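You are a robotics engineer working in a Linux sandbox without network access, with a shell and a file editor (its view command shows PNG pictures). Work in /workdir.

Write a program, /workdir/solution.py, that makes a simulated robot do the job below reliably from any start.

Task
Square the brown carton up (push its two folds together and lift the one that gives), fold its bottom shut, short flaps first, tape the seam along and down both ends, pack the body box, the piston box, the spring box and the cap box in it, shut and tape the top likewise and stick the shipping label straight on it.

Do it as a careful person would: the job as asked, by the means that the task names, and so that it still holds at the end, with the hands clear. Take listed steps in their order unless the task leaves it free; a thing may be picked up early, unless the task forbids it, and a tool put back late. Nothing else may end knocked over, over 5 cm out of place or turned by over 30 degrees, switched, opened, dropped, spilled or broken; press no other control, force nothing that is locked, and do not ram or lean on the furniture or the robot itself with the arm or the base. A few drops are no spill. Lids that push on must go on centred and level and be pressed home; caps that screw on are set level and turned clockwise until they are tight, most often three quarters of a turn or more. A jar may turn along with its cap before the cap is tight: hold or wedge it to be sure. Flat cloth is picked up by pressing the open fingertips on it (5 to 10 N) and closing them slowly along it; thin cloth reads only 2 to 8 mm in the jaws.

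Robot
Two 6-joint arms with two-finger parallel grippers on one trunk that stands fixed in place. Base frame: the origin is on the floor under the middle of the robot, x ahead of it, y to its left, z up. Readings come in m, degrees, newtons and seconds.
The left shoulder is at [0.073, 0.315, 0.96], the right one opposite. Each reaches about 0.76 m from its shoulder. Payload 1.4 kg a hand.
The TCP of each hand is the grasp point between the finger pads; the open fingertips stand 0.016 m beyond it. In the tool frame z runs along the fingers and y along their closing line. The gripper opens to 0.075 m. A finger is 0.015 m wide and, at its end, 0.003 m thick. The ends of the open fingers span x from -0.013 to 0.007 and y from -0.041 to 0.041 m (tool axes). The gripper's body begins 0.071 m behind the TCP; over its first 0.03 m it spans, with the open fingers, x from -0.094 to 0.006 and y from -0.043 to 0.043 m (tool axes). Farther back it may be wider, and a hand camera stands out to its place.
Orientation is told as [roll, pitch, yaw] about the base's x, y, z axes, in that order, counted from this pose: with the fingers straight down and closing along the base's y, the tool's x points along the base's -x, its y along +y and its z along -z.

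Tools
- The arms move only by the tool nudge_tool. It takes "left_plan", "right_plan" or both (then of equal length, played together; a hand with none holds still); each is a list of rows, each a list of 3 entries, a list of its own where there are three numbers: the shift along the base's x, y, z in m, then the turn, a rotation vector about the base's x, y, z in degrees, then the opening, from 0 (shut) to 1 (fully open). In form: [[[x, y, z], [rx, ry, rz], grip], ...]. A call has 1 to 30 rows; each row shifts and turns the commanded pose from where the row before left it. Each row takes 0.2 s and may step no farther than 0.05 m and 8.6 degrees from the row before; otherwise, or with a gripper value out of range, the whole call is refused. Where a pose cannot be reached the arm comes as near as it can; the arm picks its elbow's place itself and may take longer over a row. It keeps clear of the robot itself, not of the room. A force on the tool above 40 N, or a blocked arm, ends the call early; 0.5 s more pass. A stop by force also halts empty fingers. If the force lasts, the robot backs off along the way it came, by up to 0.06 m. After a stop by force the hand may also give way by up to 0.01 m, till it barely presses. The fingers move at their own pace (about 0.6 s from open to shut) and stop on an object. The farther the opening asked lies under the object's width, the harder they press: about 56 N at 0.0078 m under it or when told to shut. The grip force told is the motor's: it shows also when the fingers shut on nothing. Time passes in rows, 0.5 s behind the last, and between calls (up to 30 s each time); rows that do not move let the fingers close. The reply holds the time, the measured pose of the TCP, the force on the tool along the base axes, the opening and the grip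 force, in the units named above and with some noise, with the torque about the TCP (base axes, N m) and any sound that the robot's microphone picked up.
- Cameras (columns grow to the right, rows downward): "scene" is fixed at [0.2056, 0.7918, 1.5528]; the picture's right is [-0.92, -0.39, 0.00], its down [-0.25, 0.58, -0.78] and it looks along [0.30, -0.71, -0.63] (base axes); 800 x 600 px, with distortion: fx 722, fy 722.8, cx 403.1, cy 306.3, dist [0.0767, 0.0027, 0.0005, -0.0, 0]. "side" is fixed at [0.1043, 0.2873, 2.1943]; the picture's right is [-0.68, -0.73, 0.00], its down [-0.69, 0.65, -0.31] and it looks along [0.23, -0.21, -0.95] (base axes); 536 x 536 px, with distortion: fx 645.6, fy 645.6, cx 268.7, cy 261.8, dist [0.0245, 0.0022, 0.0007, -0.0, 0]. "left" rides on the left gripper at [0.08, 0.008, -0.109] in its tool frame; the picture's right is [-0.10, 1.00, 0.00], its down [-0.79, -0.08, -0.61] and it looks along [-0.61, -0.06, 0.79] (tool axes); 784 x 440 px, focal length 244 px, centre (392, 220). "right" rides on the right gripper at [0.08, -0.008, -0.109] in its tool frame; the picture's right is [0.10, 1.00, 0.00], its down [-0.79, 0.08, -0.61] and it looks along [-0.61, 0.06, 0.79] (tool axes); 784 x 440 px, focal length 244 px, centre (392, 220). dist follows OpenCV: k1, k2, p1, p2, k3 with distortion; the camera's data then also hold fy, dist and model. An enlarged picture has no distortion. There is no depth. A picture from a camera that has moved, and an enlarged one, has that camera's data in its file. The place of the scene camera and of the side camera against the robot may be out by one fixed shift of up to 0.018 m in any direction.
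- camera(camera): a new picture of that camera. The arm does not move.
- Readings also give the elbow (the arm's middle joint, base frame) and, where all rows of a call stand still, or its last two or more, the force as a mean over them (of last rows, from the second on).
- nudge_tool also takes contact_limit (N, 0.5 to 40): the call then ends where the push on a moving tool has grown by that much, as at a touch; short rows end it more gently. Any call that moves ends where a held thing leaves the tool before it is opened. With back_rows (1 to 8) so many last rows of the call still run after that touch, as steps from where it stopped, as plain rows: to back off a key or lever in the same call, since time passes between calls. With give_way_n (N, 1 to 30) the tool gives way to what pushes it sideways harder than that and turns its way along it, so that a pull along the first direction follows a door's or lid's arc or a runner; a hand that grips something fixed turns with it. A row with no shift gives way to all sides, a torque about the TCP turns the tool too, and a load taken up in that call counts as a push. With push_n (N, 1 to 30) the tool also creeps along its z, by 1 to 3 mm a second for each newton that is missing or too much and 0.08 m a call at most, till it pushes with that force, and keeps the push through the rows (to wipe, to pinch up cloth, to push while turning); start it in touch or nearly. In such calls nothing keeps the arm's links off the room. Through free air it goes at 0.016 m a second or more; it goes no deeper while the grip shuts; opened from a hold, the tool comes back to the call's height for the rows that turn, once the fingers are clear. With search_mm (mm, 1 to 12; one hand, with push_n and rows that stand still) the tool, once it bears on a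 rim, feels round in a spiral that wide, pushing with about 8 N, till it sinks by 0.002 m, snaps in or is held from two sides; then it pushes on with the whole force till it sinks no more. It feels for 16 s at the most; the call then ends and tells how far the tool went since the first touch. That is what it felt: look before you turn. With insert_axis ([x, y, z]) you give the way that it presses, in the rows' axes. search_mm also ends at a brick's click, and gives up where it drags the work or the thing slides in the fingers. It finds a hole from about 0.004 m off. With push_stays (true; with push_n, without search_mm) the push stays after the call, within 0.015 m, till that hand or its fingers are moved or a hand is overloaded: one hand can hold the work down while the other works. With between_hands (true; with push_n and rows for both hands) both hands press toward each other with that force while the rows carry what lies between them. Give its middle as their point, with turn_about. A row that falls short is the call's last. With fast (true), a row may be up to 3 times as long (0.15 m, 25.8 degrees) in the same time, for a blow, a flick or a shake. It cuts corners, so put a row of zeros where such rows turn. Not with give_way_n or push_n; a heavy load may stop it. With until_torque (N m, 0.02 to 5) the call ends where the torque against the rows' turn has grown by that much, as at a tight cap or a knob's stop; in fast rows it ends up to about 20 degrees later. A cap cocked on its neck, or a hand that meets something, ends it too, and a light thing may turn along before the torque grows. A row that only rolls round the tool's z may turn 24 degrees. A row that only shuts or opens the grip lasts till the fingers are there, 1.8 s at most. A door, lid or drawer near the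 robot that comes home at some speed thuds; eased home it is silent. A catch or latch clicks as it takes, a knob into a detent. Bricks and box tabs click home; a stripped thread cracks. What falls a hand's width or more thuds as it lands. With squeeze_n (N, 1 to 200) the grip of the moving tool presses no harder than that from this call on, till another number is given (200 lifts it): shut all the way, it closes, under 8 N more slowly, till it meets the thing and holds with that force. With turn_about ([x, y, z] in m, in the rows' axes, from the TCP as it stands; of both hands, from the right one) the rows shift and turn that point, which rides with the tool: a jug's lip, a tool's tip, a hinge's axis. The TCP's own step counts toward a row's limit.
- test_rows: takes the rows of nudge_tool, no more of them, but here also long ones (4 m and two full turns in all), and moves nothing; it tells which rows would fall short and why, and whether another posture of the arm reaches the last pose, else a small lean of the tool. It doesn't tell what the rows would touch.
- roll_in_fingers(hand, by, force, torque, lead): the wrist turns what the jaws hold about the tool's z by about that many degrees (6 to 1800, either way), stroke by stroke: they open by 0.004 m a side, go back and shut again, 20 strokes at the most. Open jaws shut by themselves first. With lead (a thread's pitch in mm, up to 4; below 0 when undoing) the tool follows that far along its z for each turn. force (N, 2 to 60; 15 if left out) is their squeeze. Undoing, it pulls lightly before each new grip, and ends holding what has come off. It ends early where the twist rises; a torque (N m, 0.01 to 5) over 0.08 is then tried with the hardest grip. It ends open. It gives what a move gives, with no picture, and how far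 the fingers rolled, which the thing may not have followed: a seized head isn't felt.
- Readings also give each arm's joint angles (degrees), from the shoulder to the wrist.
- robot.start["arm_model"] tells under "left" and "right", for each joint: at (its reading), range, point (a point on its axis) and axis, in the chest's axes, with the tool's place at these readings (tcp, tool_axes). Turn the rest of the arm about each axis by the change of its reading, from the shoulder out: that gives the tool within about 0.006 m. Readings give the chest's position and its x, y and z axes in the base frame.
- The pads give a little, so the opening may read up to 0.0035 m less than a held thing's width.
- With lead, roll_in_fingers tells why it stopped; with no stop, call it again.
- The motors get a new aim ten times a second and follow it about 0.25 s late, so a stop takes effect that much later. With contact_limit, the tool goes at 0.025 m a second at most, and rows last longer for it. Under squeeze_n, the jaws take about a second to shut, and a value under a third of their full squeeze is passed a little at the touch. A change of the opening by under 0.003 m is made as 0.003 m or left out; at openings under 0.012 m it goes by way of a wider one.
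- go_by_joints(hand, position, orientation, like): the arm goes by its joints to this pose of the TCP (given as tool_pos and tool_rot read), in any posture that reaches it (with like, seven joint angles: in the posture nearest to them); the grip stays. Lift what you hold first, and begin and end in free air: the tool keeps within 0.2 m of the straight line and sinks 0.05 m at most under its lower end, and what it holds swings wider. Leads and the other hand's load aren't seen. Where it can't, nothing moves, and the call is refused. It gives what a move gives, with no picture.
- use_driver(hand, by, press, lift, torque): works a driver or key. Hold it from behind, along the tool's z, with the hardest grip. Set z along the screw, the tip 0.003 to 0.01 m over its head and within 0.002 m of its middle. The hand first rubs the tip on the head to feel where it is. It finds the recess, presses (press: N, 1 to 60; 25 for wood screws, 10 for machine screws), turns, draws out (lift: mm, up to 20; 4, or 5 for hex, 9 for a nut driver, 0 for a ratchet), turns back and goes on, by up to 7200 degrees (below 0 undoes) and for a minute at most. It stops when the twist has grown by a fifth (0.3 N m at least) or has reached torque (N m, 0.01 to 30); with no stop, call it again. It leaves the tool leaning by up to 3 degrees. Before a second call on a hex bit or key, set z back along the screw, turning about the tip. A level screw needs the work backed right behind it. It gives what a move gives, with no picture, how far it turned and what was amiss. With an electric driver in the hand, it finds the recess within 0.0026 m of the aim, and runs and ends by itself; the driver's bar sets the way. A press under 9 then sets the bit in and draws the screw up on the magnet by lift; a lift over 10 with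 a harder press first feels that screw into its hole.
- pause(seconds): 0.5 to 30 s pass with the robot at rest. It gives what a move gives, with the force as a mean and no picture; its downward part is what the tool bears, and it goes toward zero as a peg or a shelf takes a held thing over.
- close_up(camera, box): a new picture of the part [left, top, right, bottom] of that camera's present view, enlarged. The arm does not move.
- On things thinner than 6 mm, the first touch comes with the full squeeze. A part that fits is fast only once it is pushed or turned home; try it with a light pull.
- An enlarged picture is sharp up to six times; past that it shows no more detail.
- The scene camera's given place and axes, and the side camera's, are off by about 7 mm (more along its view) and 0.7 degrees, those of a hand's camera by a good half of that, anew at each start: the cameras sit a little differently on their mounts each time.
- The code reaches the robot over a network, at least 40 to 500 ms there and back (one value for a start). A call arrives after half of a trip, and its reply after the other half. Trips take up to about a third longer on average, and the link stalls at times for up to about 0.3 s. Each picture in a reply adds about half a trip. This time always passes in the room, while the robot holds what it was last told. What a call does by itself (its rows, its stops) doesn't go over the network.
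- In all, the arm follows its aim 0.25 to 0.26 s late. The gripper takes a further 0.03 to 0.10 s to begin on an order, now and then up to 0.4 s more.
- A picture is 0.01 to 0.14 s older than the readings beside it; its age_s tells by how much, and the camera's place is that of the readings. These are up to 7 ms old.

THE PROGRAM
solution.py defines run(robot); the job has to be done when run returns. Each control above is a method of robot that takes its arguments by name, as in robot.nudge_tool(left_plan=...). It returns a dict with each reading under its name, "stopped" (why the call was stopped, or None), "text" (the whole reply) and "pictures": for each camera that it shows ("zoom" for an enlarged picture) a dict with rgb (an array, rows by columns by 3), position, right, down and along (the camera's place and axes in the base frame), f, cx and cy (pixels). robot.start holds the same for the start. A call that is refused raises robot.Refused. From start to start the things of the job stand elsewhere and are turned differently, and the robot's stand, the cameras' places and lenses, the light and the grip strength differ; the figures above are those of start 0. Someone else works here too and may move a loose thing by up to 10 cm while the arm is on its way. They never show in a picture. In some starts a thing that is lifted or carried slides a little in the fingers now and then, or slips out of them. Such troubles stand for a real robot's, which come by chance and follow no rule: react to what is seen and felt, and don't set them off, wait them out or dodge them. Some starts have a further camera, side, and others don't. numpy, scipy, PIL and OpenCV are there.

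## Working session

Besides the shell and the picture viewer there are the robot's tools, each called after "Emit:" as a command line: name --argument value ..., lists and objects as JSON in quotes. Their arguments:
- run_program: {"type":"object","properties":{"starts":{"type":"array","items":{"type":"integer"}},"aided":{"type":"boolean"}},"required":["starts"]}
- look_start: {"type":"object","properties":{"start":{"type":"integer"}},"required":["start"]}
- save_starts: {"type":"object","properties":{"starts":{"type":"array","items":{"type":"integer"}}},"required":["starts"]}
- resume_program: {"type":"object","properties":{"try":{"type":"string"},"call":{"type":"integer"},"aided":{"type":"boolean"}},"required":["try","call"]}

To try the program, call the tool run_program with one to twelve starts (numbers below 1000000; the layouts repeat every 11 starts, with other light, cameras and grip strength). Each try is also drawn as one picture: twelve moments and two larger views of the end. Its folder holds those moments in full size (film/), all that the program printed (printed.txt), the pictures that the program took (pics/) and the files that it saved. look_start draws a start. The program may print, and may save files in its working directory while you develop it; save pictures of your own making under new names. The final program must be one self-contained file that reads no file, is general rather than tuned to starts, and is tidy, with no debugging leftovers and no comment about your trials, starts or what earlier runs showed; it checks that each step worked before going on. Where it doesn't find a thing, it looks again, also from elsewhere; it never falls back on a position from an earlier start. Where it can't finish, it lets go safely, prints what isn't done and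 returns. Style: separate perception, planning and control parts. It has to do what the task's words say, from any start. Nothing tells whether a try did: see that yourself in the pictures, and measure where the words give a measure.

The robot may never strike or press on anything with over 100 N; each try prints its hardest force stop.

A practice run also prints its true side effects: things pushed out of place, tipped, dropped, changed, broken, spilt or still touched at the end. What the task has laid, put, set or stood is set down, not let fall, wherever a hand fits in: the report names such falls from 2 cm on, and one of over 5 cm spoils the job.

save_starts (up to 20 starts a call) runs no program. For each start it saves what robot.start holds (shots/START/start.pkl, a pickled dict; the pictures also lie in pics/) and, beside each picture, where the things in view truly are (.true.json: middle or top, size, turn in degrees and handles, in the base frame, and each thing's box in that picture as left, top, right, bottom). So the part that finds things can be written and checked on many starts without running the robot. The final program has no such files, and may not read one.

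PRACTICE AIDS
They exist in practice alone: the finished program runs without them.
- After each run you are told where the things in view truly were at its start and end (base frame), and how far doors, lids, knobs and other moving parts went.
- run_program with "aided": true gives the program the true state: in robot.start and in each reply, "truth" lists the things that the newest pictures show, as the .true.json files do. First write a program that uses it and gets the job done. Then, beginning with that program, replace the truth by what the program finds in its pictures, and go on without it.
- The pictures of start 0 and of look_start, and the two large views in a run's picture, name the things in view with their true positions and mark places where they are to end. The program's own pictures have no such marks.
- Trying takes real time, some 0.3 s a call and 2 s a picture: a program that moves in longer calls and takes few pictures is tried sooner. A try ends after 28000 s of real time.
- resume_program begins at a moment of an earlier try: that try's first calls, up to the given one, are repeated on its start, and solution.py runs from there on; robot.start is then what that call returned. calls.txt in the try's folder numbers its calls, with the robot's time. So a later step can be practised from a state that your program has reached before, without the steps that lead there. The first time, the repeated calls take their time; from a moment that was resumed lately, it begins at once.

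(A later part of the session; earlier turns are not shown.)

View /workdir/tmp/m.png

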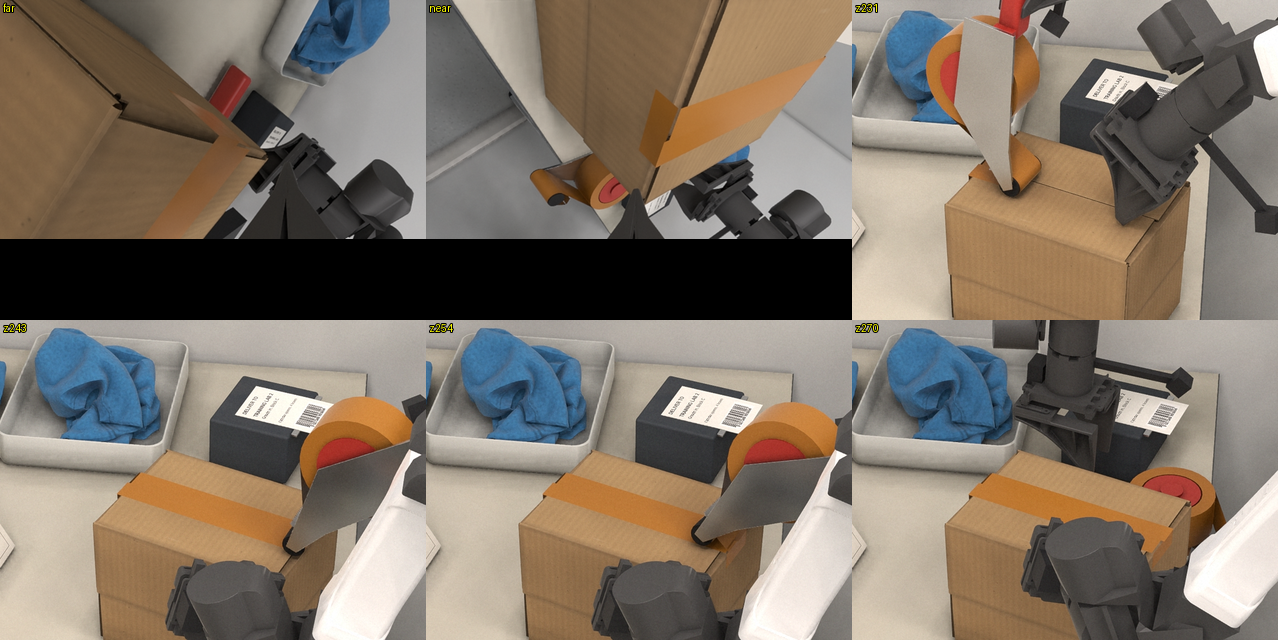

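```bash
cd /workdir
cat src/model.py src/plan.py | sed '/^class Taping/,/^CAMERA_AXES/d'
```

```text
# ---------------------------------------------------------------------------
# The things of the job
# ---------------------------------------------------------------------------

CARD = 0.004
LENGTH, WIDTH, DEPTH, FLAP = 0.21, 0.15, 0.096, 0.076
SHORT_INSET, SHORT_GAP = 0.004, 0.003
GOODS = {'body box': 'red', 'piston box': 'green', 'spring box': 'yellow', 'cap box': 'blue'}
GOODS_HALF = vec(0.024, 0.044, 0.017)


def wall_frames(opening):
    """Each wall's middle on its inner face, in the carton's axes: x round the tube, y along it, z inward.

    The carton's axes lie in the middle of its front wall, whose bottom flap is at -y and whose inside faces +z."""
    up = vec(math.cos(math.radians(opening)), 0, math.sin(math.radians(opening)))
    a, b = vec(-LENGTH / 2, 0, CARD / 2), vec(LENGTH / 2, 0, CARD / 2)
    return {'front': Pose((a + b) / 2), 'right': Pose(b + WIDTH / 2 * up, rot(Y, -opening)),
            'back': Pose((a + b) / 2 + WIDTH * up, rot(Y, 180)), 'left': Pose(a + WIDTH / 2 * up, rot(Y, 180 - opening))}


def carton_boxes(pose, opening, flaps):
    """The walls and flaps as blocks. `flaps` gives the inward fold of each (wall, end); the bottom end is -1."""
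    boxes = {}
    for wall, frame in wall_frames(opening).items():
        short = wall in ('left', 'right')
        half_span, half_depth = (WIDTH if short else LENGTH) / 2, DEPTH / 2 - SHORT_INSET * short
        frame = pose * frame
        boxes[wall] = Box(frame * Pose((0, 0, -CARD / 2)), (half_span, half_depth, CARD / 2))
        for end in (-1, 1):
            hinge = frame * Pose((0, end * half_depth, 0), rot(X, end * flaps.get((wall, end), 0.0)))
            boxes[wall, end] = Box(hinge * Pose((0, end * FLAP / 2, -CARD / 2)), (half_span - SHORT_GAP * short, FLAP / 2, CARD / 2))
    return boxes


TRAY_HALF = vec(0.095, 0.125, 0.0055)
FEEDER_HALF = vec(0.06, 0.059, 0.0375)
LABEL_HALF = vec(0.038, 0.057, 0.0003)
GUN_HEIGHT = 0.029
ROLL, ROLLER, HANDLE = vec(0.03, 0.008, 0), vec(0.142, -0.052, 0), vec(-0.093, -0.015, 0)


def gun_boxes(pose):
    """The tape gun as blocks. Its axes: x from the handle to the nose, z along the axle of the roll."""
    roll = [Box(Pose(ROLL, rot(Z, angle)), (0.052, 0.030, GUN_HEIGHT)) for angle in (0, 60, 120)]
    nose = Box(Pose((0.115, -0.032, 0), rot(Z, -35)), (0.045, 0.015, GUN_HEIGHT))
    return [box.moved(pose) for box in roll + [nose, Box(Pose(HANDLE), (0.0625, 0.011, 0.017))]]


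# ---------------------------------------------------------------------------
# Planning: where the hands go for each step
# ---------------------------------------------------------------------------

NATURAL = [(-15, 80), (-55, 55), (-110, 110)]


def natural(hand, point, lean, swing, roll):
    """Tool axes at a place: leaning out along the arm, swung to its left, and rolled."""
    return rot(Z, heading(point - arm_base(hand))) @ rot(Y, -lean) @ rot(X, swing) @ TOOL_DOWN @ rot(Z, roll)


REST = {hand: Pose((0.3, 0.36 * side, 1.03), aim(-15 * side, 30)) for hand, side in SIDE.items()}


def touching(point, axes, tip=FINGERTIP):
    """The tool's pose with these axes that brings a point of the tool to a place."""
    return Pose(point - axes @ tip, axes)


def pressing(point, axes, way, opening=0.0):
    """The tool's pose with these axes whose fingertips touch a face at this point, going this way into it."""
    local = way @ axes
    corner = vec(0.0005 + 0.0065 * math.tanh(8 * local[0]), 0.003 * math.tanh(8 * local[1]), 0)
    return touching(point - abs(local[1]) * opening / 2 * way, axes, FINGERTIP + corner)


def outline(boxes, spacing=0.03):
    """Small spheres along the long edges of flat blocks, to test them for room."""
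    points = []
    for box in boxes:
        a, b = (np.linspace(-half, half, int(2 * half / spacing) + 2) for half in box.half[:2])
        points += [box.frame * vec(x, y, 0) for x in a for y in b if x in a[[0, -1]] or y in b[[0, -1]]]
    return np.column_stack([points, np.full(len(points), CARD / 2)])


def placed(pose, spheres):
    return np.column_stack([pose * spheres[:, :3], spheres[:, 3]])


BLANK_MIDDLE = vec(WIDTH / 2, 0, 0.004)
BLANK_RIM = outline([Box(Pose(BLANK_MIDDLE), ((LENGTH + WIDTH) / 2, DEPTH / 2 + FLAP, 0))], 0.025)
OUTER_TIP = FINGERTIP - (0, FULL_OPENING / 2, 0)


def flat_pose(x, y, yaw):
    """The pose of a flat blank with its middle here."""
    return Pose((x, y, TABLE_Z + CARD / 2), rot(Z, yaw)) * Pose(-BLANK_MIDDLE * (1, 1, 0))


class Squaring:
    """The left hand pins the bottom layer by the ledge of its flap; the right pushes the far fold in and lifts it."""

    BOUNDS = [(-0.02, 0.025), (20, 32), (-12, 12), (-0.032, 0.032), (-10, 40), (-10, 45), (0, 42), (-30, 25)]
    LEDGE = -DEPTH / 2 - FLAP

    def __init__(self, carton, ledge, lean, twist, along, first_lean, last_lean, roll, turn):
        self.carton, self.ledge, self.along = carton, ledge, along
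        self.pin_axes = rot(X, lean) @ aim(0, twist)
        self.lift = first_lean, last_lean, roll, turn

    def pin(self, inward, height):
        """The left hand, so far inside the ledge's edge and so high over the table."""
        return self.carton * touching(vec(self.ledge, self.LEDGE + inward, height - CARD / 2), self.pin_axes)

    def fold(self, opening, shift=(0, 0, 0)):
        """The right hand at the fold when the carton stands this far open."""
        first_lean, last_lean, roll, turn = self.lift
        share, angle = min(opening, 90) / 90, math.radians(opening)
        axes = rot(Y, 14 + roll * min(opening, 110) / 90) @ rot(X, first_lean + share * (last_lean - first_lean)) @ aim(90 + share * turn)
        corner = vec(LENGTH / 2 + WIDTH * math.cos(angle), self.along, CARD / 2 + WIDTH * math.sin(angle))
        below = 0.009 + 0.012 * min(1, opening / 40)
        beside = 0.002 + 0.004 * math.sin(angle) + below * max(0.0, -math.cos(angle)) / math.sin(max(angle, 1))
        return self.carton * touching(corner + (beside, 0, -below) + np.array(shift), axes, OUTER_TIP)

    def ease(self, clutter, room):
        shapes = {'right': OPEN_HAND}
        marks = [ease(room, self.pin(0.004, 0.004), self.fold(opening), shapes) for opening in (45, 90, 146)]
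        return blend(marks + [ease(room, self.pin(-0.02, 0.004), self.fold(2, (0.014, 0, 0)), shapes, clutter)])

    @classmethod
    def plan(cls, world):
        clutter, room = Room(world.clutter()), Room([TABLE] + world.clutter())
        values, mark = best(lambda *values: cls(world.carton, *values).ease(clutter, room), cls.BOUNDS, enough=0.4)
        log('   plan square', values, mark)  #DEV
        return cls(world.carton, *values)


def gun_spheres():
    handle = [(*(HANDLE + (x, 0, 0)), 0.018) for x in (-0.05, -0.025, 0, 0.025, 0.05)]
    roll = [(*(ROLL + 0.028 * level(angle)), GUN_HEIGHT) for angle in range(0, 360, 45)]
    nose = [(*(ROLLER + share * (ROLL - ROLLER) + (0, 0, z)), 0.015) for share in (0, 0.2, 0.4) for z in (-0.014, 0.014)]
    return np.array(handle + roll + nose)


GUN_SPHERES = gun_spheres()
GUN_GRIP = 0.7


def gun_grasp(facing, lean, along):
    """The tool in the gun's axes, across the handle. `facing` is 1 with the camera toward the nose, -1 toward the butt."""
    fingers = rot(Y, -lean) @ -Z
    return Pose((along, HANDLE[1], 0.002), axes_zx(fingers, facing * X))


def lying_gun(x, y, yaw, height=0.0):
    return Pose((x, y, TABLE_Z + GUN_HEIGHT + height), rot(Z, yaw))


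GUN_GRASPS = {-1: [(10, 45), (-0.085, -0.062)], 1: [(-3, 6), (-0.072, -0.056)]}


def gun_ease(world, gun, grasp):
    """How well the right hand can take or leave the gun here, from above."""
    clutter = Room(world.clutter(gun=False) + (world.carton_boxes() if world.opening > 10 else []))
    shapes = {'right': hand_spheres(GUN_GRIP * FULL_OPENING)}
    hand = gun * grasp
    marks = [ease(clutter, right=hand, shapes=shapes, fingers=clutter), ease(clutter, right=hand.shifted(0.06 * Z), shapes=shapes)]
    if gun is not world.gun_home:
        marks += [(clutter.gap(placed(gun, GUN_SPHERES)) - 0.004) / 0.015, (gun.p[0] - world.edge - 0.045) / 0.03]
    return blend(marks)


def plan_gun_stand(world):
    """Where the gun waits with its nose toward the robot, out of the way, and how the hand holds it for taping."""
    home = world.gun_home.p

    def score(x, y, yaw, *grasp):
        gun = lying_gun(x, y, yaw)
        intrusion = max((gun * (HANDLE - (0.06, 0, 0)))[1] + 0.011, (gun * ROLL)[1] + 0.04) - home[1]
        return blend([gun_ease(world, gun, gun_grasp(1, *grasp)), 1.0]) - 10 * intrusion - 3 * (x - world.edge)

    values, mark = best(score, [(world.edge + 0.05, world.edge + 0.15), (home[1] - 0.05, home[1] + 0.03), (155, 190)] + GUN_GRASPS[1])
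    log('   plan stand', values, mark, gun_ease(world, lying_gun(*values[:3]), gun_grasp(1, *values[3:])), values[:2] - (world.edge, home[1]))  #DEV
    return lying_gun(*values[:3]), gun_grasp(1, *values[3:])


def plan_gun_turn(world, taping_grasp):
    """A place on the bench where the hand can hold the gun either way round, and the grasp that reaches its home."""
    height = 0.012 if world.opening < 10 else 0.0

    def score(x, y, yaw, *values):
        gun, grasp = lying_gun(x, y, yaw, height), gun_grasp(-1, *values)
        marks = [gun_ease(world, gun, grasp), gun_ease(world, gun, taping_grasp), gun_ease(world, world.gun_home, grasp)]
        if height:
            inside = (LENGTH + WIDTH) / 2 - 0.03, DEPTH / 2 + FLAP - 0.03
            marks += list((inside - np.abs(world.carton.inv() * (gun * ROLL) - BLANK_MIDDLE)[:2]) / 0.03)
        return blend(marks)

    place = [(world.edge + 0.05, world.edge + 0.3), (world.gun_home.p[1] - 0.03, world.tray.p[1] - 0.15)]
    values, mark = max((best(score, place + [yaws] + GUN_GRASPS[-1], 20, 1) for yaws in ((60, 150), (-110, -15))), key=lambda option: option[1])
    log('   plan turn', values, mark)  #DEV
    return lying_gun(*values[:3], height), gun_grasp(-1, *values[3:])


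OVERBENT = outline([box for name, box in carton_boxes(Pose(), 148, {}).items() if 'left' in name])


def plan_blank(world):
    """Where the flat blank has to lie for both hands to get at it, and to have room for opening it."""
    clutter, room = Room(world.clutter()), Room([TABLE] + world.clutter())
    now = world.carton * BLANK_MIDDLE

    def score(x, y, yaw, *hands):
        carton = flat_pose(x, y, yaw)
        squaring = Squaring(carton, *hands)
        marks = [(clutter.gap(placed(carton, BLANK_RIM)) - 0.004) / 0.012, clutter.gap(placed(carton, OVERBENT)) / 0.012,
                 (squaring.pin(-0.03, 0).p[0] - world.edge - 0.015) / 0.02]
        moved = math.hypot(x - now[0], y - now[1]) + 0.003 * abs(wrap(yaw - heading(world.carton.R[:, 0])))
        return blend(marks + [squaring.ease(clutter, room), 1.2]) - moved

    middle = (world.tray.p + world.gun_home.p) / 2
    bounds = [(world.edge + 0.14, world.edge + 0.3), (middle[1] - 0.06, middle[1] + 0.04), (-110, -55)] + Squaring.BOUNDS
    values, mark = best(score, bounds, enough=0.6)
    log('   plan blank', values, mark)  #DEV
    return flat_pose(*values[:3])


class Dragging:
    """Both hands press on the flat blank with their fingertips and slide it over the table."""

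    BOUNDS = [(-180, 180), (-0.1, 0.1), (-0.06, 0.06)] + 2 * NATURAL
    TOP = 0.010

    def __init__(self, start, goal, bearing, x, y, *turns):
        self.start, self.goal = (pose * Pose(BLANK_MIDDLE) for pose in (start, goal))
        self.spot = level(bearing) * (0.15, 0.10, 0)
        self.bulge, self.turns = vec(x, y, 0), {'left': turns[:3], 'right': turns[3:]}

    def middle(self, share):
        return self.start.toward(self.goal, share).shifted(math.sin(math.pi * share) * self.bulge)

    def hand(self, hand, share, off=0.0):
        point = self.middle(share) * (SIDE[hand] * self.spot)
        point[2] = TABLE_Z + self.TOP + off
        return pressing(point, natural(hand, point, *self.turns[hand]), -Z)

    @classmethod
    def plan(cls, world, goal):
        clutter, room = Room(world.clutter()), Room([TABLE] + world.clutter())
        shares = np.linspace(0, 1, 3 + int(world.carton.gap(goal)[1] / 20))
        rim = BLANK_RIM - (*BLANK_MIDDLE, 0)

        def score(*values):
            plan = cls(world.carton, goal, *values)
            hands = [[plan.hand(hand, share) for hand in SIDE] for share in shares]
            marks = [ease(room, *pair, fingers=clutter) for pair in hands] + [(pose.p[0] - world.edge - 0.01) / 0.02 for pair in hands for pose in pair]
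            marks += [clutter.gap(placed(plan.middle(share), rim)) / 0.01 for share in np.linspace(0, 1, 2 * len(shares))[1:-1]]
            lean = sum(math.hypot(*turns[:2]) for turns in plan.turns.values())
            return blend(marks + [1.0]) + 4 * np.linalg.norm(plan.spot) - 3 * np.abs(plan.bulge).sum() - 0.004 * lean

        values, mark = best(score, cls.BOUNDS, enough=0.6)
        log('   plan drag', values.round(2), mark)  #DEV
        return cls(world.carton, goal, *values)


BODY_MIDDLE = vec(0, 0, (CARD + WIDTH) / 2)


def standing_pose(x, y, seam, end):
    """The pose of the square carton with this end (bottom -1, top 1) up, its left wall toward the heading `seam`."""
    axes = axes_zx(cross(-level(seam), end * Z), -level(seam))
    return Pose((x, y, TABLE_Z + DEPTH / 2 + (CARD if end > 0 else FLAP)), axes) * Pose(-BODY_MIDDLE)


def rim_of(carton):
    """Axes in the middle of the standing carton's upper rim, x along the seam toward the left wall, z up; and which end is up."""
    end = 1 if carton.R[2, 1] > 0 else -1
    return Pose(carton * (BODY_MIDDLE + end * DEPTH / 2 * Y), axes_zx(end * carton.R[:, 1], -carton.R[:, 0])), end


def flap_face(rim, outward, fold, radius, along):
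    """A point on the outside of the upper flap that lies this way from the rim's middle, and the way into the flap there."""
    short = abs(outward[0]) > 0.5
    hinge = outward * (LENGTH if short else WIDTH) / 2 - SHORT_INSET * short * Z + along * (Y if short else X)
    angle = math.radians(fold)
    normal = math.cos(angle) * outward + math.sin(angle) * Z
    return rim * (hinge + radius * (math.cos(angle) * Z - math.sin(angle) * outward) + CARD * normal), -rim.R @ normal


def upper_flap(carton, outward):
    """The name of the upper flap that lies this way from the rim's middle."""
    rim, end = rim_of(carton)
    way = carton.R.T @ rim.R @ outward
    return ('right' if way[0] > 0.5 else 'left' if way[0] < -0.5 else 'back' if way[2] > 0 else 'front'), end


def rooms_with(world, states):
    """The room with the carton in it, for each of these changes to the upper flaps."""
    base = Room([TABLE] + world.clutter())
    return [base.plus(carton_boxes(world.carton, 90, {**world.flaps, **{upper_flap(world.carton, way): fold for way, fold in state}}).values())
            for state in states]


def body_box(world):
    """The block round the square carton with its flaps, in axes at the middle of its body."""
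    low, high = (DEPTH / 2 + (CARD if world.flaps.get(('front', end), 0) > 70 else FLAP) for end in (-1, 1))
    return Box(Pose((0, (high - low) / 2, 0)), (LENGTH / 2 + CARD, (high + low) / 2, WIDTH / 2 + CARD))


class Turning:
    """The way of the carton through the air from one pose to another, rolling about its long axis."""

    BOUNDS = [(-0.1, 0.1), (-0.14, 0.12), (0.0, 0.13), (-40, 40)]
    CLEAR = 0.03

    def __init__(self, start, goal, x, y, z, yaw):
        self.ends = [pose * BODY_MIDDLE for pose in (start, goal)]
        self.yaws, self.rolls = (np.unwrap([angle(pose.R) for pose in (start, goal)], period=360) for angle in
                                 (lambda R: heading(R[:, 0]), lambda R: heading(R[2, :0:-1])))
        self.bulge, self.swerve = vec(x, y, z), yaw

    def body(self, share, lift=CLEAR):
        arch, rolled = math.sin(math.pi * share), share * share * (3 - 2 * share)
        place = self.ends[0] + share * (self.ends[1] - self.ends[0]) + arch * self.bulge + lift * Z
        return Pose(place, rot(Z, np.interp(share, (0, 1), self.yaws) + arch * self.swerve) @ rot(X, np.interp(rolled, (0, 1), self.rolls)))

    def marks(self, room, box):
        """How well the carton keeps clear of the room on its way, and how direct that is."""
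        corners = np.column_stack([np.vstack([box.corners(), (box.corners() + box.corners()[::-1] * (1, -1, -1)) / 2]), np.zeros(16)])
        marks = [(room.gap(placed(self.body(share), corners)) - 0.012) / 0.015 for share in (0.17, 0.33, 0.5, 0.67, 0.83)]
        return marks + [1.2], np.abs(self.bulge).sum() + 0.002 * abs(self.swerve)


FLAP_GRIP = 0.55


class FlapCarrying(Turning):
    """One hand holds the carton by one of the flaps that are to end up on top."""

    GRASP = [(-0.04, 0.04), (-60, 60), (0.018, 0.034)]
    SHAPE = hand_spheres(FLAP_GRIP * FULL_OPENING)

    def __init__(self, world, goal, hand, flap, facing, along, slant, depth, *way):
        super().__init__(world.carton, goal, *(way or (0, 0, 0, 0)))
        self.hand_name, end = hand, rim_of(goal)[1]
        edge = Pose(-BODY_MIDDLE) * flap.frame * Pose((along, end * (FLAP / 2 - depth), 0))
        self.grasp = edge * touching(np.zeros(3), axes_zy(rot(Z, slant) @ (-end * Y), facing * Z))

    def hand(self, share, lift=Turning.CLEAR, off=0.0):
        return (self.body(share, lift) * self.grasp).backed(off)

    @classmethod
    def plan(cls, world, goal):
        room, box, end = Room([TABLE] + world.clutter()), body_box(world), rim_of(goal)[1]
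        boxes = carton_boxes(Pose(), world.opening, world.flaps)
        walls = [wall for wall in wall_frames(90) if abs(world.flaps.get((wall, end), 0)) < 25]
        card = {wall: Room([part.moved(Pose(-BODY_MIDDLE)) for name, part in boxes.items() if name != (wall, end)]) for wall in walls}

        def score(hand, wall, facing, *values):
            plan = cls(world, goal, hand, boxes[wall, end], facing, *values)
            stages, marks, detour = [(0, 0, 0.055), (0, 0), (1,), (1, 0, 0.05)], [1.2], 0.0
            if len(values) > 3:
                stages, (marks, detour) = stages + [(0.25,), (0.5,), (0.75,)], plan.marks(room, box)
            marks += [(card[wall].gap(placed(plan.grasp.backed(off), cls.SHAPE)) - 0.005) / 0.012 for off in (0, 0.025)]
            marks += [ease(room, **{hand: plan.hand(*stage)}, shapes={hand: cls.SHAPE}, fingers=room) for stage in stages]
            return blend(marks) - detour - 2 * abs(values[0]) - 0.002 * abs(values[1]) + 25 * (min(values[2], 0.028) - 0.028)

        kinds = list(itertools.product(SIDE, walls, (1, -1)))
        rough = {kind: max(score(*kind, 0, slant, 0.022) for slant in (-45, -22, 0, 22, 45)) for kind in kinds}
        options = [(kind, *best(lambda *values: score(*kind, *values), cls.GRASP + cls.BOUNDS, 24, 1))
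                   for kind in sorted(kinds, key=rough.get)[-2:]]
        (hand, wall, facing), values, mark = max(options, key=lambda option: option[2])
        log('   plan flap carry', values.round(3), [(o[0], round(float(o[2]), 2)) for o in options])  #DEV
        return cls(world, goal, hand, boxes[wall, end], facing, *values), mark


class Pinching(Turning):
    """The carton is pinched between the hands by its end walls. The left hand's two open fingers turn it over;
    the right hand's shut fingertips are the pivot."""

    BOUNDS = [(-180, 180), (-42, 42)] + 2 * NATURAL + Turning.BOUNDS

    def __init__(self, start, goal, grip_roll, grip_lean, *values):
        super().__init__(start, goal, *values[6:])
        self.grip, self.turns = rot(X, grip_roll) @ axes_zx(X, Z) @ rot(Y, grip_lean), np.array(values[:6])

    def hands(self, share, lift=Turning.CLEAR, off=0.0):
        """Both hands, so far off the walls, and the way from the left one to the right."""
        body, reach = self.body(share, lift), LENGTH / 2 + CARD + off
        pivot = body * (reach * X)
        axes = natural('right', pivot, *((1 - share) * self.turns[:3] + share * self.turns[3:]))
        return body * pressing(-reach * X, self.grip, X), pressing(pivot, axes, -body.R[:, 0]), body.R[:, 0]

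    @classmethod
    def plan(cls, world, goal):
        clutter, room, box = Room(world.clutter()), Room([TABLE] + world.clutter()), body_box(world)
        shapes = {'left': OPEN_HAND}

        def score(*values):
            plan = cls(world.carton, goal, *values)
            marks, detour = plan.marks(room, box)
            marks += [ease(room.plus([box.moved(plan.body(share, 0))]), *plan.hands(share, 0, 0.006)[:2], shapes, clutter) for share in (0, 1)]
            marks += [ease(room.plus([box.moved(plan.body(share))]), *plan.hands(share)[:2], shapes) for share in (0.25, 0.5, 0.75)]
            return blend(marks) - detour - 0.002 * np.abs(plan.turns[:3] - plan.turns[3:]).sum()

        values, mark = best(score, cls.BOUNDS, tries=3, enough=0.0)
        log('   plan pinch', values.round(2), mark)  #DEV
        return cls(world.carton, goal, *values), mark


def work_place(world):
    """Where the carton stands to be folded and taped: its middle and the heading of its seam."""
    return min(max(0.47, world.edge + 0.13), world.edge + 0.245), min(max(-0.05, world.gun.p[1] + 0.2), world.tray.p[1] - 0.24), 160


SEAM_OPENING = 0.028
SEAM_HAND = hand_spheres(SEAM_OPENING)


class Folding:
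    """Each hand pushes one of two opposite flaps in, so that the pushes cancel."""

    def __init__(self, world, last):
        self.rim, self.last, self.along = rim_of(world.carton)[0], last, 0.0

    def way(self, hand):
        """The way from the rim's middle to this hand's flap."""
        return self.AXIS * SIDE[hand] * np.sign(self.rim.R[1] @ self.AXIS)

    def hand(self, hand, fold, off=0.0, radius=None):
        """The hand so far off the flap at this fold, and the push that the flap takes there."""
        radius = radius or np.interp(fold, *self.RADII)
        point, inward = flap_face(self.rim, self.way(hand), fold, radius, self.along)
        return self.contact(hand, fold, point - off * inward, inward), inward * self.MOMENT / radius * np.clip(fold / 20, 0, 1)

    def fold_at(self, hand, tip):
        """The fold of the flap when the hand's fingertips are here."""
        folds = np.arange(-10, self.last + 10, 2)
        return folds[np.argmin([np.linalg.norm(self.hand(hand, fold)[0] * FINGERTIP - tip) for fold in folds])]

    def marks(self, rooms):
        return [ease(room, *(self.hand(hand, fold)[0] for hand, fold in zip(SIDE, folds)), self.SHAPES) for folds, room in rooms.items()]

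    @classmethod
    def plan(cls, world, last):
        stages = cls.stages(last)
        ways = [cls(world, last, *np.mean(cls.BOUNDS, axis=1)).way(hand) for hand in SIDE]
        rooms = dict(zip(stages, rooms_with(world, [zip(ways, folds) for folds in stages])))

        def score(*values):
            plan = cls(world, last, *values)
            return blend(plan.marks(rooms) + [1.2]) - plan.cost

        values, mark = best(score, cls.BOUNDS, 24, 2, 0.2)
        log('   plan fold', values.round(2), mark)  #DEV
        return cls(world, last, *values), mark


class ShortFolding(Folding):
    """Both short flaps go in together. The spread fingertips keep the walls square."""

    AXIS, MOMENT, RADII = X, 0.28, ((0, 90), (0.06, 0.06))
    OPENINGS = {'left': 0.06, 'right': 0.06}
    SHAPES = {hand: hand_spheres(opening) for hand, opening in OPENINGS.items()}
    BOUNDS = 2 * [(45, 68), (5, 58), (-20, 20), (-20, 20)]

    def __init__(self, world, last, *values):
        super().__init__(world, last)
        self.leans = {'left': values[:4], 'right': values[4:]}
        self.cost = 0.008 * np.abs(values[2:4] + values[6:]).sum()

    @staticmethod
    def stages(last):
        return [(fold, fold) for fold in np.linspace(0, last, 4)]

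    def contact(self, hand, fold, point, inward):
        lean, sideways = (np.interp(fold, (0, self.last), self.leans[hand][k:k + 2]) for k in (0, 2))
        axes = self.rim.R @ rot(self.way(hand), sideways) @ aim(heading(-self.way(hand)), lean)
        return pressing(point, axes, inward, self.OPENINGS[hand])


class LongFolding(Folding):
    """The right hand folds its flap with one finger and hooks the other over the carton's edge, while the left hand braces.
    Then the left hand folds its own, takes it anew, open across the seam, and ends with a finger on each flap."""

    AXIS, MOMENT, RADII, BRACE, HOOK = Y, 0.36, ((55, 80), (0.06, 0.054)), 0.032, 0.054
    OPENINGS = {'left': 0.0, 'right': FULL_OPENING}
    SHAPES = {hand: hand_spheres(opening) for hand, opening in OPENINGS.items()}
    BOUNDS = NATURAL + [(5, 50), (17, 24), (-10, 10), (-0.035, 0.0), (0.055, 0.082), (10, 42)]

    def __init__(self, world, last, *values):
        super().__init__(world, last)
        self.near = -np.sign(self.rim.R[0, 0])
        self.along, self.place, self.lean = self.near * values[6], self.near * values[7], values[8]
        self.turns = {'left': natural('left', self.rim.p, *values[:3]), 'right': self.across('right', *values[3:6])}
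        self.cost = 0.005 * abs(values[5]) + 3 * abs(values[6])

    @staticmethod
    def stages(last):
        return [(0, 0), (0, 45), (0, 90), (45, 90), (90, 90)]

    def across(self, hand, lean, tilt=0.0, twist=0.0):
        """Tool axes that close across the seam, leaning along it and tilted away from the other hand."""
        return self.rim.R @ rot(X, -self.way(hand)[1] * tilt) @ aim(heading(-self.near * X) + twist, lean)

    def contact(self, hand, fold, point, inward):
        axes = self.turns[hand]
        outward = axes[:, 1] * np.sign(axes[:, 1] @ self.rim.R @ self.way(hand))
        return pressing(point, axes, inward).shifted(self.OPENINGS[hand] / 2 * outward)

    def seam_hand(self, fold, off=0.0):
        """The left hand across the seam, with one finger so far off its flap at this fold, and the way into the flap."""
        way = self.way('left')
        point, inward = flap_face(self.rim, way, fold, (WIDTH - SEAM_OPENING) / 2, self.place)
        return pressing(point - off * inward, self.across('left', self.lean), inward).shifted(-SEAM_OPENING / 2 * self.rim.R @ way), inward

    def marks(self, rooms):
        shapes, hook = {**self.SHAPES, 'left': SEAM_HAND}, self.hand('right', 90)[0]
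        return super().marks(rooms) + [ease(rooms[90, 90], self.seam_hand(*stage)[0], hook, shapes) for stage in ((40, 0.01), (90, 0))] + [
            ease(rooms[0, 0], self.hand('left', 0, 0, self.BRACE)[0])]


ROLLER_RADIUS, TAPE_DROP = 0.011, 0.042


def taping_gun(rim, place, height, tilt):
    """The gun with its roller over the seam's line. At no tilt its nose points down; with more, the handle leads."""
    axes = rim.R @ np.column_stack([-Z, -X, Y]) @ rot(Z, tilt)
    return touching(rim * vec(place, 0, height), axes, ROLLER)


CAMERA = {hand: Pose((0.08, 0.008 * side, -0.109), rot(Z, 5.7 * side) @ axes_zx(CAMERA_AXES[:, 2], Y)) for hand, side in SIDE.items()}


def plan_look(room, hand, target, eye, shape=OPEN_HAND):
    """A free pose from which the hand's camera, near the place `eye`, has the target in the open part of its picture."""
    def pose(x, y, z, *turns):
        return touching(eye + (x, y, z), natural(hand, eye, *turns), CAMERA[hand].p)

    def score(*values):
        right, down, along = (pose(*values) * CAMERA[hand]).inv() * target
        off = math.hypot(math.atan2(right, along) / 2, math.atan2(down, along) + 0.36)
        return blend([ease(room, **{hand: pose(*values)}, shapes={hand: shape}, fingers=room), 0.6]) - 3 * off ** 2 - 6 * np.linalg.norm(values[:3])

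    values, mark = best(score, [(-0.1, 0.1)] * 3 + [(-30, 80)] + NATURAL[1:], 20, 2, 0.2)
    log('   plan look', values.round(2), mark)  #DEV
    return pose(*values)
```

```bash
cd /workdir && sed '/def tape_seam/,$d' src/steps.py; cat src/world_dev.py
```

```text
# ---------------------------------------------------------------------------
# Control: the steps of the job
# ---------------------------------------------------------------------------

GUN_WEIGHT, CARTON_WEIGHT = 3.3, 1.0
SPRING_BACK = 56.0


class Packer:
    def __init__(self, arms, world):
        self.arms, self.world = arms, world
        self.stand = self.taping_grasp = None

    def approach(self, grips, **goals):
        """Travel to free poses near the given ones; each goal is a pose and the way to stand off from it."""
        room = self.world.room()
        self.arms.travel(room, **{hand: standing_off(room, hand, *goal, hand_spheres(grips[hand] * FULL_OPENING)) for hand, goal in goals.items()},
                         grips=grips)

    def withdraw(self, **shifts):
        """Take the hands off the work, each about this way."""
        arms, room = self.arms, self.world.room()
        arms.move(**{hand: standing_off(room, hand, arms.goal[hand][0], shift, arms.shape(hand)) for hand, shift in shifts.items()}, step=0.02)

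    # The tape gun

    def take_gun(self, grasp):
        arms, world = self.arms, self.world
        hand = world.gun * grasp
        arms.travel(world.room(), right=hand.shifted(0.075 * Z), grips={'right': GUN_GRIP})
        arms.move(right=hand, step=0.02)
        arms.settle('right', within=0.003)
        arms.set_grip(right=0)
        if not 0.014 < arms.width('right') < 0.03:
            raise Failed('the tape gun is not in the hand')
        self.gun_in_hand = arms.pose('right').inv() * world.gun
        arms.held['right'] = placed(self.gun_in_hand, GUN_SPHERES)
        arms.load['right'] = self.gun_in_hand.p, GUN_WEIGHT
        world.gun = None
        arms.move(right=[arms.pose('right').shifted(0.02 * Z), hand.shifted(0.085 * Z)], step=0.015)

    def put_gun(self, pose):
        arms, world = self.arms, self.world
        hand = pose * self.gun_in_hand.inv()
        arms.travel(world.room(), right=hand.shifted(0.085 * Z))
        arms.move(right=hand.shifted(0.012 * Z), step=0.02)
        arms.settle('right', within=0.004)
        arms.load['right'] = self.gun_in_hand.p, 0.0
        arms.move(right=hand, step=0.005)
        arms.load['right'] = arms.held['right'] = None
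        world.gun = pose
        arms.set_grip(right=GUN_GRIP)
        arms.move(right=hand.shifted(0.075 * Z))

    def turn_gun_round(self):
        """Leave the gun at its stand, where the hand can take it the way round that taping needs."""
        world = self.world
        self.stand, self.taping_grasp = plan_gun_stand(world)
        place, grasp = plan_gun_turn(world, self.taping_grasp)
        self.arms.travel(world.room(), left=REST['left'], grips={'left': 0})
        self.take_gun(grasp)
        self.put_gun(place)
        world.see_gun(self.arms)
        self.take_gun(self.taping_grasp)
        self.put_gun(self.stand)
        world.see_gun(self.arms)

    # Squaring the carton up

    def drag_blank(self, goal):
        arms, world = self.arms, self.world
        plan = Dragging.plan(world, goal)
        arms.travel(world.room(), **{hand: plan.hand(hand, 0, 0.05) for hand in SIDE}, grips={'left': 0, 'right': 0})
        arms.move(**{hand: [plan.hand(hand, 0, 0.005), (plan.hand(hand, 0), -5 * Z)] for hand in SIDE}, step=0.015)
        shares = np.linspace(0, 1, 9)
        ways = {hand: [plan.hand(hand, share) for share in shares] for hand in SIDE}
        arms.move(**{hand: [(b, -5 * Z + 2.2 * (b.p - a.p) / (a.gap(b)[0] + 1e-4)) for a, b in zip(way, way[1:])]
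                     for hand, way in ways.items()}, step=0.012)
        here = {hand: arms.pose(hand) for hand in SIDE}
        arms.move(**{hand: [(pose, -3 * Z), pose.shifted(0.05 * Z)] for hand, pose in here.items()})
        world.carton = goal

    def place_blank(self):
        world = self.world
        world.see_carton(self.arms)
        goal = plan_blank(world)
        for _ in range(4):
            distance, angle = (world.carton * Pose(BLANK_MIDDLE)).gap(goal * Pose(BLANK_MIDDLE))
            log('   blank off', distance, angle)  #DEV
            if distance < 0.009 and angle < 4:
                return
            self.drag_blank(goal)
            world.see_carton(self.arms)

    def lift_fold(self, plan, openings):
        """Lead the right-hand fold along its arc: pushed toward the other fold at first, then round."""
        def force(opening):
            radial = rot(Y, -opening) @ X
            return plan.carton.R @ (min(3.0, 0.5 + opening / 14) * cross(radial, Y) - np.interp(opening, (0, 40, 100), (6, 2, 0)) * radial)

        self.arms.point['right'] = OUTER_TIP
        self.arms.move(right=[(plan.fold(opening), force(opening)) for opening in openings], step=0.01)
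        self.arms.point['right'] = FINGERTIP

    def square_up(self):
        arms, world = self.arms, self.world
        plan = Squaring.plan(world)
        beside = vec(0.014, 0, 0)
        arms.travel(world.room(), plan.pin(-0.025, 0.06), plan.fold(2, beside + 0.07 * Z), grips={'left': 0, 'right': 1})
        arms.move(plan.pin(-0.025, 0.012), plan.fold(2, beside + 0.014 * Z), step=0.015)
        arms.settle('left', 'right', within=0.003)
        arms.move((plan.pin(-0.025, -0.003), -2.5 * Z), (plan.fold(2, beside), -1.5 * Z), step=0.005)
        table = arms.tip('left')[2] - TABLE_Z
        log('   table', table, (arms.pose('right') * OUTER_TIP)[2] - TABLE_Z)  #DEV
        arms.move([plan.pin(-0.025, table + 0.02), plan.pin(-0.012, table + 0.02), plan.pin(-0.012, table + 0.0075)], step=0.006)
        arms.settle('left')
        arms.move(plan.pin(0.011, table + 0.0075), step=0.005)
        arms.push(left=plan.carton.R @ Y - 3 * Z)
        log('   ledge', arms.tip('left')[2] - TABLE_Z - table)  #DEV
        arms.push(left=plan.carton.R @ Y - 15 * Z)
        world.see_carton(arms)
        plan.carton = world.carton
        arms.move(right=(plan.fold(2), plan.carton.R @ vec(-6, 0, -1.5)), step=0.005)
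        self.lift_fold(plan, np.linspace(2, 30, 6)[1:])
        world.see_carton(arms)
        if world.opening < 15:
            raise Failed('the carton did not open')
        start, last = 30, 138
        for _ in range(3):
            self.lift_fold(plan, np.linspace(start, last, 10)[1:])
            world.see_carton(arms)
            arms.move(right=[plan.fold(opening) for opening in np.linspace(last, 90, 5)[1:]] + [plan.fold(85, (0.025, 0, 0.01))], step=0.02)
            world.see_carton(arms)
            if world.opening > 87:
                break
            start = world.opening - 10
        arms.push(left=-1 * Z)
        arms.move(arms.pose('left').shifted(0.03 * Z).backed(0.04), plan.fold(85, (0.04, 0, 0.05)))
        world.see_carton(arms)

    # Turning the carton over

    def carry_by_flap(self, goal):
        """Take the carton by a flap and stand it at the goal."""
        arms, world = self.arms, self.world
        plan, _ = FlapCarrying.plan(world, goal)
        hand = plan.hand_name
        arms.travel(world.room(), **{OTHER[hand]: REST[OTHER[hand]], hand: plan.hand(0, 0, 0.055)}, grips={hand: FLAP_GRIP})
        arms.move(**{hand: plan.hand(0, 0)}, step=0.015)
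        arms.settle(hand, within=0.002)
        arms.set_grip(**{hand: 0})
        log('   flap grip', arms.width(hand))  #DEV
        arms.load[hand] = plan.grasp.inv().p, CARTON_WEIGHT
        arms.move(**{hand: [plan.hand(share) for share in np.linspace(0, 1, 13)]}, step=0.02)
        world.see_carton(arms)  #DEV
        arms.settle(hand, within=0.003)
        arms.load[hand] = None
        arms.move(**{hand: plan.hand(1, -0.001)}, step=0.008)
        world.see_carton(arms)  #DEV
        arms.set_grip(**{hand: FLAP_GRIP})
        arms.move(**{hand: plan.hand(1, 0, 0.05)}, step=0.02)
        world.carton = goal
        world.see_carton(arms)

    def pinch_over(self, goal):
        arms, world = self.arms, self.world
        plan, _ = Pinching.plan(world, goal)

        def pinch(stages, squeeze=5.0, **pace):
            hands = [plan.hands(*stage) for stage in stages]
            arms.move([(left, squeeze * across) for left, _, across in hands], [(right, -squeeze * across) for _, right, across in hands], **pace)

        left, right, across = plan.hands(0, 0)
        self.approach({'left': 1, 'right': 0}, left=(left, 0.015 * Z - 0.025 * across), right=(right, 0.015 * Z + 0.025 * across))
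        pinch([(0, 0, 0.008)], 0, step=0.015)
        arms.settle('left', 'right', within=0.003)
        pinch([(0, 0)], 1.5, step=0.004)
        pinch([(0, 0)])
        pinch([(0, plan.CLEAR)], step=0.01)
        world.see_carton(arms)  #DEV
        pinch([(share, plan.CLEAR) for share in np.linspace(0, 1, 17)[1:]], step=0.02)
        world.see_carton(arms)  #DEV
        pinch([(1, -0.004)], step=0.008)
        pinch([(1, -0.002, 0), (1, 0, 0.012)], 0, step=0.008)
        world.carton = goal
        self.withdraw(left=0.01 * Z - 0.02 * goal.R[:, 0], right=0.01 * Z + 0.02 * goal.R[:, 0])
        world.see_carton(arms)

    # Folding

    def reach_flaps(self, plan, **radii):
        arms = self.arms
        starts = {hand: plan.hand(hand, 0, 0.008, radii.get(hand))[0] for hand in SIDE}
        self.approach({hand: opening / FULL_OPENING for hand, opening in plan.OPENINGS.items()}, **{hand: (pose, 0.02 * plan.rim.R @ plan.way(hand)) for hand, pose in starts.items()})
        arms.move(**starts, step=0.012)
        arms.settle('left', 'right', within=0.003)

    def bend(self, plan, hands, steady=None):
        """Fold the flaps of these hands, always aiming a little beyond where they have got to.
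        `steady` holds the pose and the force of the other hand if that stays; it takes up the push."""
        arms = self.arms
        fold, shift, strength, axis = -8, np.zeros(3), 0.9, plan.rim.R @ plan.AXIS
        for _ in range(16):
            goal = min(fold + 12, plan.last)
            keys = {hand: (pose.shifted(shift), strength * force) for hand in hands for pose, force in [plan.hand(hand, goal)]}
            if steady:
                keys[OTHER[hands[0]]] = steady[0], steady[1] - axis * (axis @ keys[hands[0]][1])
            if not arms.move(**keys, hold=0):
                break
            if steady:
                shift = axis * (axis @ (arms.tip(OTHER[hands[0]]) - steady[0] * FINGERTIP))
            fold = np.mean([plan.fold_at(hand, arms.tip(hand) - shift) for hand in hands])
            strength = np.clip(strength + 0.018 * (goal - fold), 0.5, 1.8)
            log('        goal', goal, 'fold', fold, 'shift', round(1000 * (shift @ axis)), 'strength', strength)  #DEV
            self.world.see_carton(arms)  #DEV
            if fold > plan.last - 5:
                return
        raise Failed('a flap does not fold')

    def fold_short_flaps(self):
        arms, world = self.arms, self.world
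        last = 143 if rim_of(world.carton)[1] < 0 else 133
        plan, _ = ShortFolding.plan(world, last)
        self.reach_flaps(plan)
        self.bend(plan, list(SIDE))
        arms.wait(8)
        arms.move(*([plan.hand(hand, fold)[0] for fold in np.linspace(last, 65, 5)[1:]] for hand in SIDE), step=0.02)
        world.flaps.update({upper_flap(world.carton, way): last - SPRING_BACK for way in (X, -X)})
        self.withdraw(left=0.02 * Z, right=0.02 * Z)
        world.see_carton(arms)

    def fold_long_flaps(self):
        arms, world = self.arms, self.world
        plan, _ = LongFolding.plan(world, 90)
        self.reach_flaps(plan, left=plan.BRACE)
        self.bend(plan, ['right'], (plan.hand('left', 8, 0, plan.BRACE)[0], NO_FORCE))
        inward = -plan.rim.R @ plan.way('right')
        arms.push(left=NO_FORCE, right=-8 * Z)
        hook = arms.pose('right')
        hook = hook.shifted((FULL_OPENING - plan.HOOK) / 2 * np.sign(hook.R[:, 1] @ inward) * hook.R[:, 1])
        arms.move((arms.pose('left'), -4 * inward), (hook, 4 * inward - 8 * Z), {'right': plan.HOOK / FULL_OPENING}, step=0.005)
        world.see_carton(arms)  #DEV
        arms.move(arms.pose('left').shifted(0.006 * inward), (arms.pose('right'), -9 * Z), step=0.012)
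        world.see_carton(arms)
        plan.rim = rim_of(world.carton)[0]
        arms.move(plan.hand('left', 0, 0.006)[0], step=0.012)
        self.bend(plan, ['left'], (arms.pose('right'), -9 * Z))
        arms.push(left=-9 * Z, right=-9 * Z)
        world.see_carton(arms)
        plan.rim = rim_of(world.carton)[0]
        arms.wait(12)
        arms.move(left=[plan.hand('left', fold, 0.004)[0] for fold in (70, 50, 30)], step=0.015)
        world.flaps.update({upper_flap(world.carton, plan.way(hand)): fold for hand, fold in (('left', 45), ('right', 90))})
        world.see_carton(arms)
        self.withdraw(left=plan.rim.R @ (0.02 * plan.way('left') + 0.015 * Z))
        arms.travel(world.room(), left=plan.seam_hand(40, 0.012)[0].shifted(0.015 * Z), grips={'left': SEAM_OPENING / FULL_OPENING})
        extra = {}
        for fold in np.linspace(40, 90, 6):
            pose, push = plan.seam_hand(fold)
            arms.steer({'left': (pose, 6.0 * push * max(0, fold - 52) / 38)}, extra, 4.0)
        world.see_carton(arms)  #DEV
        self.seam_hold = plan.seam_hand(90)[0]
        arms.move(left=(self.seam_hold, -15 * Z))
        world.flaps.update({upper_flap(world.carton, way): 90 for way in (Y, -Y)})
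        arms.push(right=NO_FORCE)
        arms.move(right=arms.pose('right').shifted(0.008 * Z - 0.012 * inward))
        self.withdraw(right=0.035 * Z - 0.02 * inward)
        world.see_carton(arms)

    # Taping

    def roll(self, plan, ways, press, pull=0.0, **pace):
        keys = []
        for way in ways:
            pose, inward = plan.rolling(way)
            keys.append((pose, press * inward + pull * cross(inward, plan.rim.R[:, 1])))
        self.arms.move(right=keys, **{'step': 0.008, **pace})
        self.watch()  #DEV

    def watch(self, name=None):  #DEV
        arms = self.arms; self.world.see_carton(arms); t = T['red tape gun']; g = arms.pose('right') * self.gun_in_hand  #DEV
        log('      gun true-FK', np.subtract(t['centre'], g.p), 'roller in rim', rim_of(self.world.carton)[0].inv() * (g * ROLLER), [k for k in T if 'tape' in k])  #DEV
        zoom(arms, 'scene', self.world.carton * BODY_MIDDLE + 0.07 * Z, 0.17, 'z%03d' % _N[0])  #DEV



class World:
    """Development stand-in for perception: the truth."""
    GUN = {0: (0.595, -0.225, 0), 7: (0.467, -0.293, 0), 9: (0.535, -0.29, 0)}
    OFFSETS = {5: ([0, 0, -.35, .95, -.3, .5], [.4, .3, 0, -.9, .65, -1.7]), 3: ([.5, -.3, .5, .4, 1.3, 1], [.3, -.6, .8, -2.3, -1.2, -1.8])}

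    def __init__(self, n):
        L = dict(_LAYOUT[n % 11]); L.setdefault('grey goods tray', {'centre': np.mean([L[k]['centre'] for k in GOODS], 0) - (0, 0, 0.017), 'yaw': -90}); P = lambda k: Pose(L[k]['centre'], rot(Z, L[k]['yaw']))
        self.n = n
        self.tray, self.label = P('grey goods tray'), P('shipping label')
        self.goods = {k: P(k) for k in GOODS}
        self.gun = P('red tape gun') if 'red tape gun' in L else Pose((*self.GUN[n % 11][:2], 0.769), rot(Z, self.GUN[n % 11][2]))
        self.carton, self.opening, self.flaps = P('brown carton'), 2.0, {}
        self.edge = self.tray.p[0] - 0.16; self.gun_home = self.gun

    def fixtures(self):
        x, y = self.tray.p[0], self.label.p[1]
        board = Box(Pose((x + 0.25, self.tray.p[1] - 0.30, TABLE_Z), rot(Y, 25)) * Pose((0.05, 0, 0.18)), (0.05, 0.26, 0.19))
        return TRUNK + [board, Box(self.tray, TRAY_HALF), Box(self.label * Pose((0, 0.013, -0.0375)), FEEDER_HALF + (0, 0.013, 0)),
                        Box(Pose((x + 0.215, self.tray.p[1] - 0.645 - 0.15, TABLE_Z)), (0.125, 0.15, 0.08)), Box(Pose((0.5, y - 0.22 - 0.2, 1.0)), (1, 0.2, 1))]

    def clutter(self, gun=True):
        return self.fixtures() + [Box(pose, GOODS_HALF) for pose in self.goods.values()] + (gun_boxes(self.gun) if gun and self.gun else [])

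    def carton_boxes(self):
        return list(carton_boxes(self.carton, self.opening, self.flaps).values())

    def room(self, gun=True):
        return Room([TABLE] + self.clutter(gun) + self.carton_boxes())

    def see_gun(self, arms):
        for cam in ('side', 'scene', 'right'):
            F = {t['name']: t for t in arms.robot.camera(camera=cam).get('truth') or []}
            if DRY: return
            if 'red tape gun' in F:
                t = F['red tape gun']; log('   gun', t['centre'], t['yaw'], t['tilt'], 'expected', self.gun and self.gun.p, self.gun and round(heading(self.gun.R[:, 0])))
                if self.gun: self.gun = Pose(t['centre'], rot(Z, t['yaw']))
                return

    def see_carton(self, arms):
        r = arms.robot.camera(camera='side')
        if DRY: self.opening = 90 if self.opening > 2 or arms.goal["left"][1][2] < -10 else 2; return
        F = {t['name'].replace('brown carton ', ''): t for t in r['truth']}
        if 'left wall' in T: self.opening = T['left wall']['now']
        if 'left wall' not in F and 'back wall' in F: self.opening = 180 - F['back wall']['now']
        for w in ('front', 'back', 'left', 'right'):
            for e, name in ((-1, 'bottom'), (1, 'top')):
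                if '%s %s flap' % (w, name) in T: self.flaps[w, e] = T['%s %s flap' % (w, name)]['now']
        B = carton_boxes(Pose(), self.opening, self.flaps); a, b = [], []
        for k, box in B.items():
            name = 'brown carton' if k == 'front' else k + ' wall' if isinstance(k, str) else '%s %s flap' % (k[0], 'top' if k[1] > 0 else 'bottom')
            if name in F: a.append(box.frame.p); b.append(F[name]['centre'])
        a, b = np.array(a), np.array(b)
        u, _, v = np.linalg.svd((b - b.mean(0)).T @ (a - a.mean(0))); R = u @ np.diag([1, 1, np.linalg.det(u @ v)]) @ v
        self.carton = Pose(b.mean(0) - R @ a.mean(0), R)
        log('   carton', self.carton.p, 'x', R[:, 0].round(2), 'y', R[:, 1].round(2), 'open %.0f' % self.opening, ' '.join('%s%s=%.0f' % (w.replace('back', 'k')[0], 'bt'[e > 0], v) for (w, e), v in sorted(self.flaps.items(), key=lambda i: i[0][::-1]) if abs(v) > 1.5), 'n', len(a), 'fit %.4f' % np.abs(self.carton * a - b).max())
DRY = os.getcwd().endswith('dry')
```

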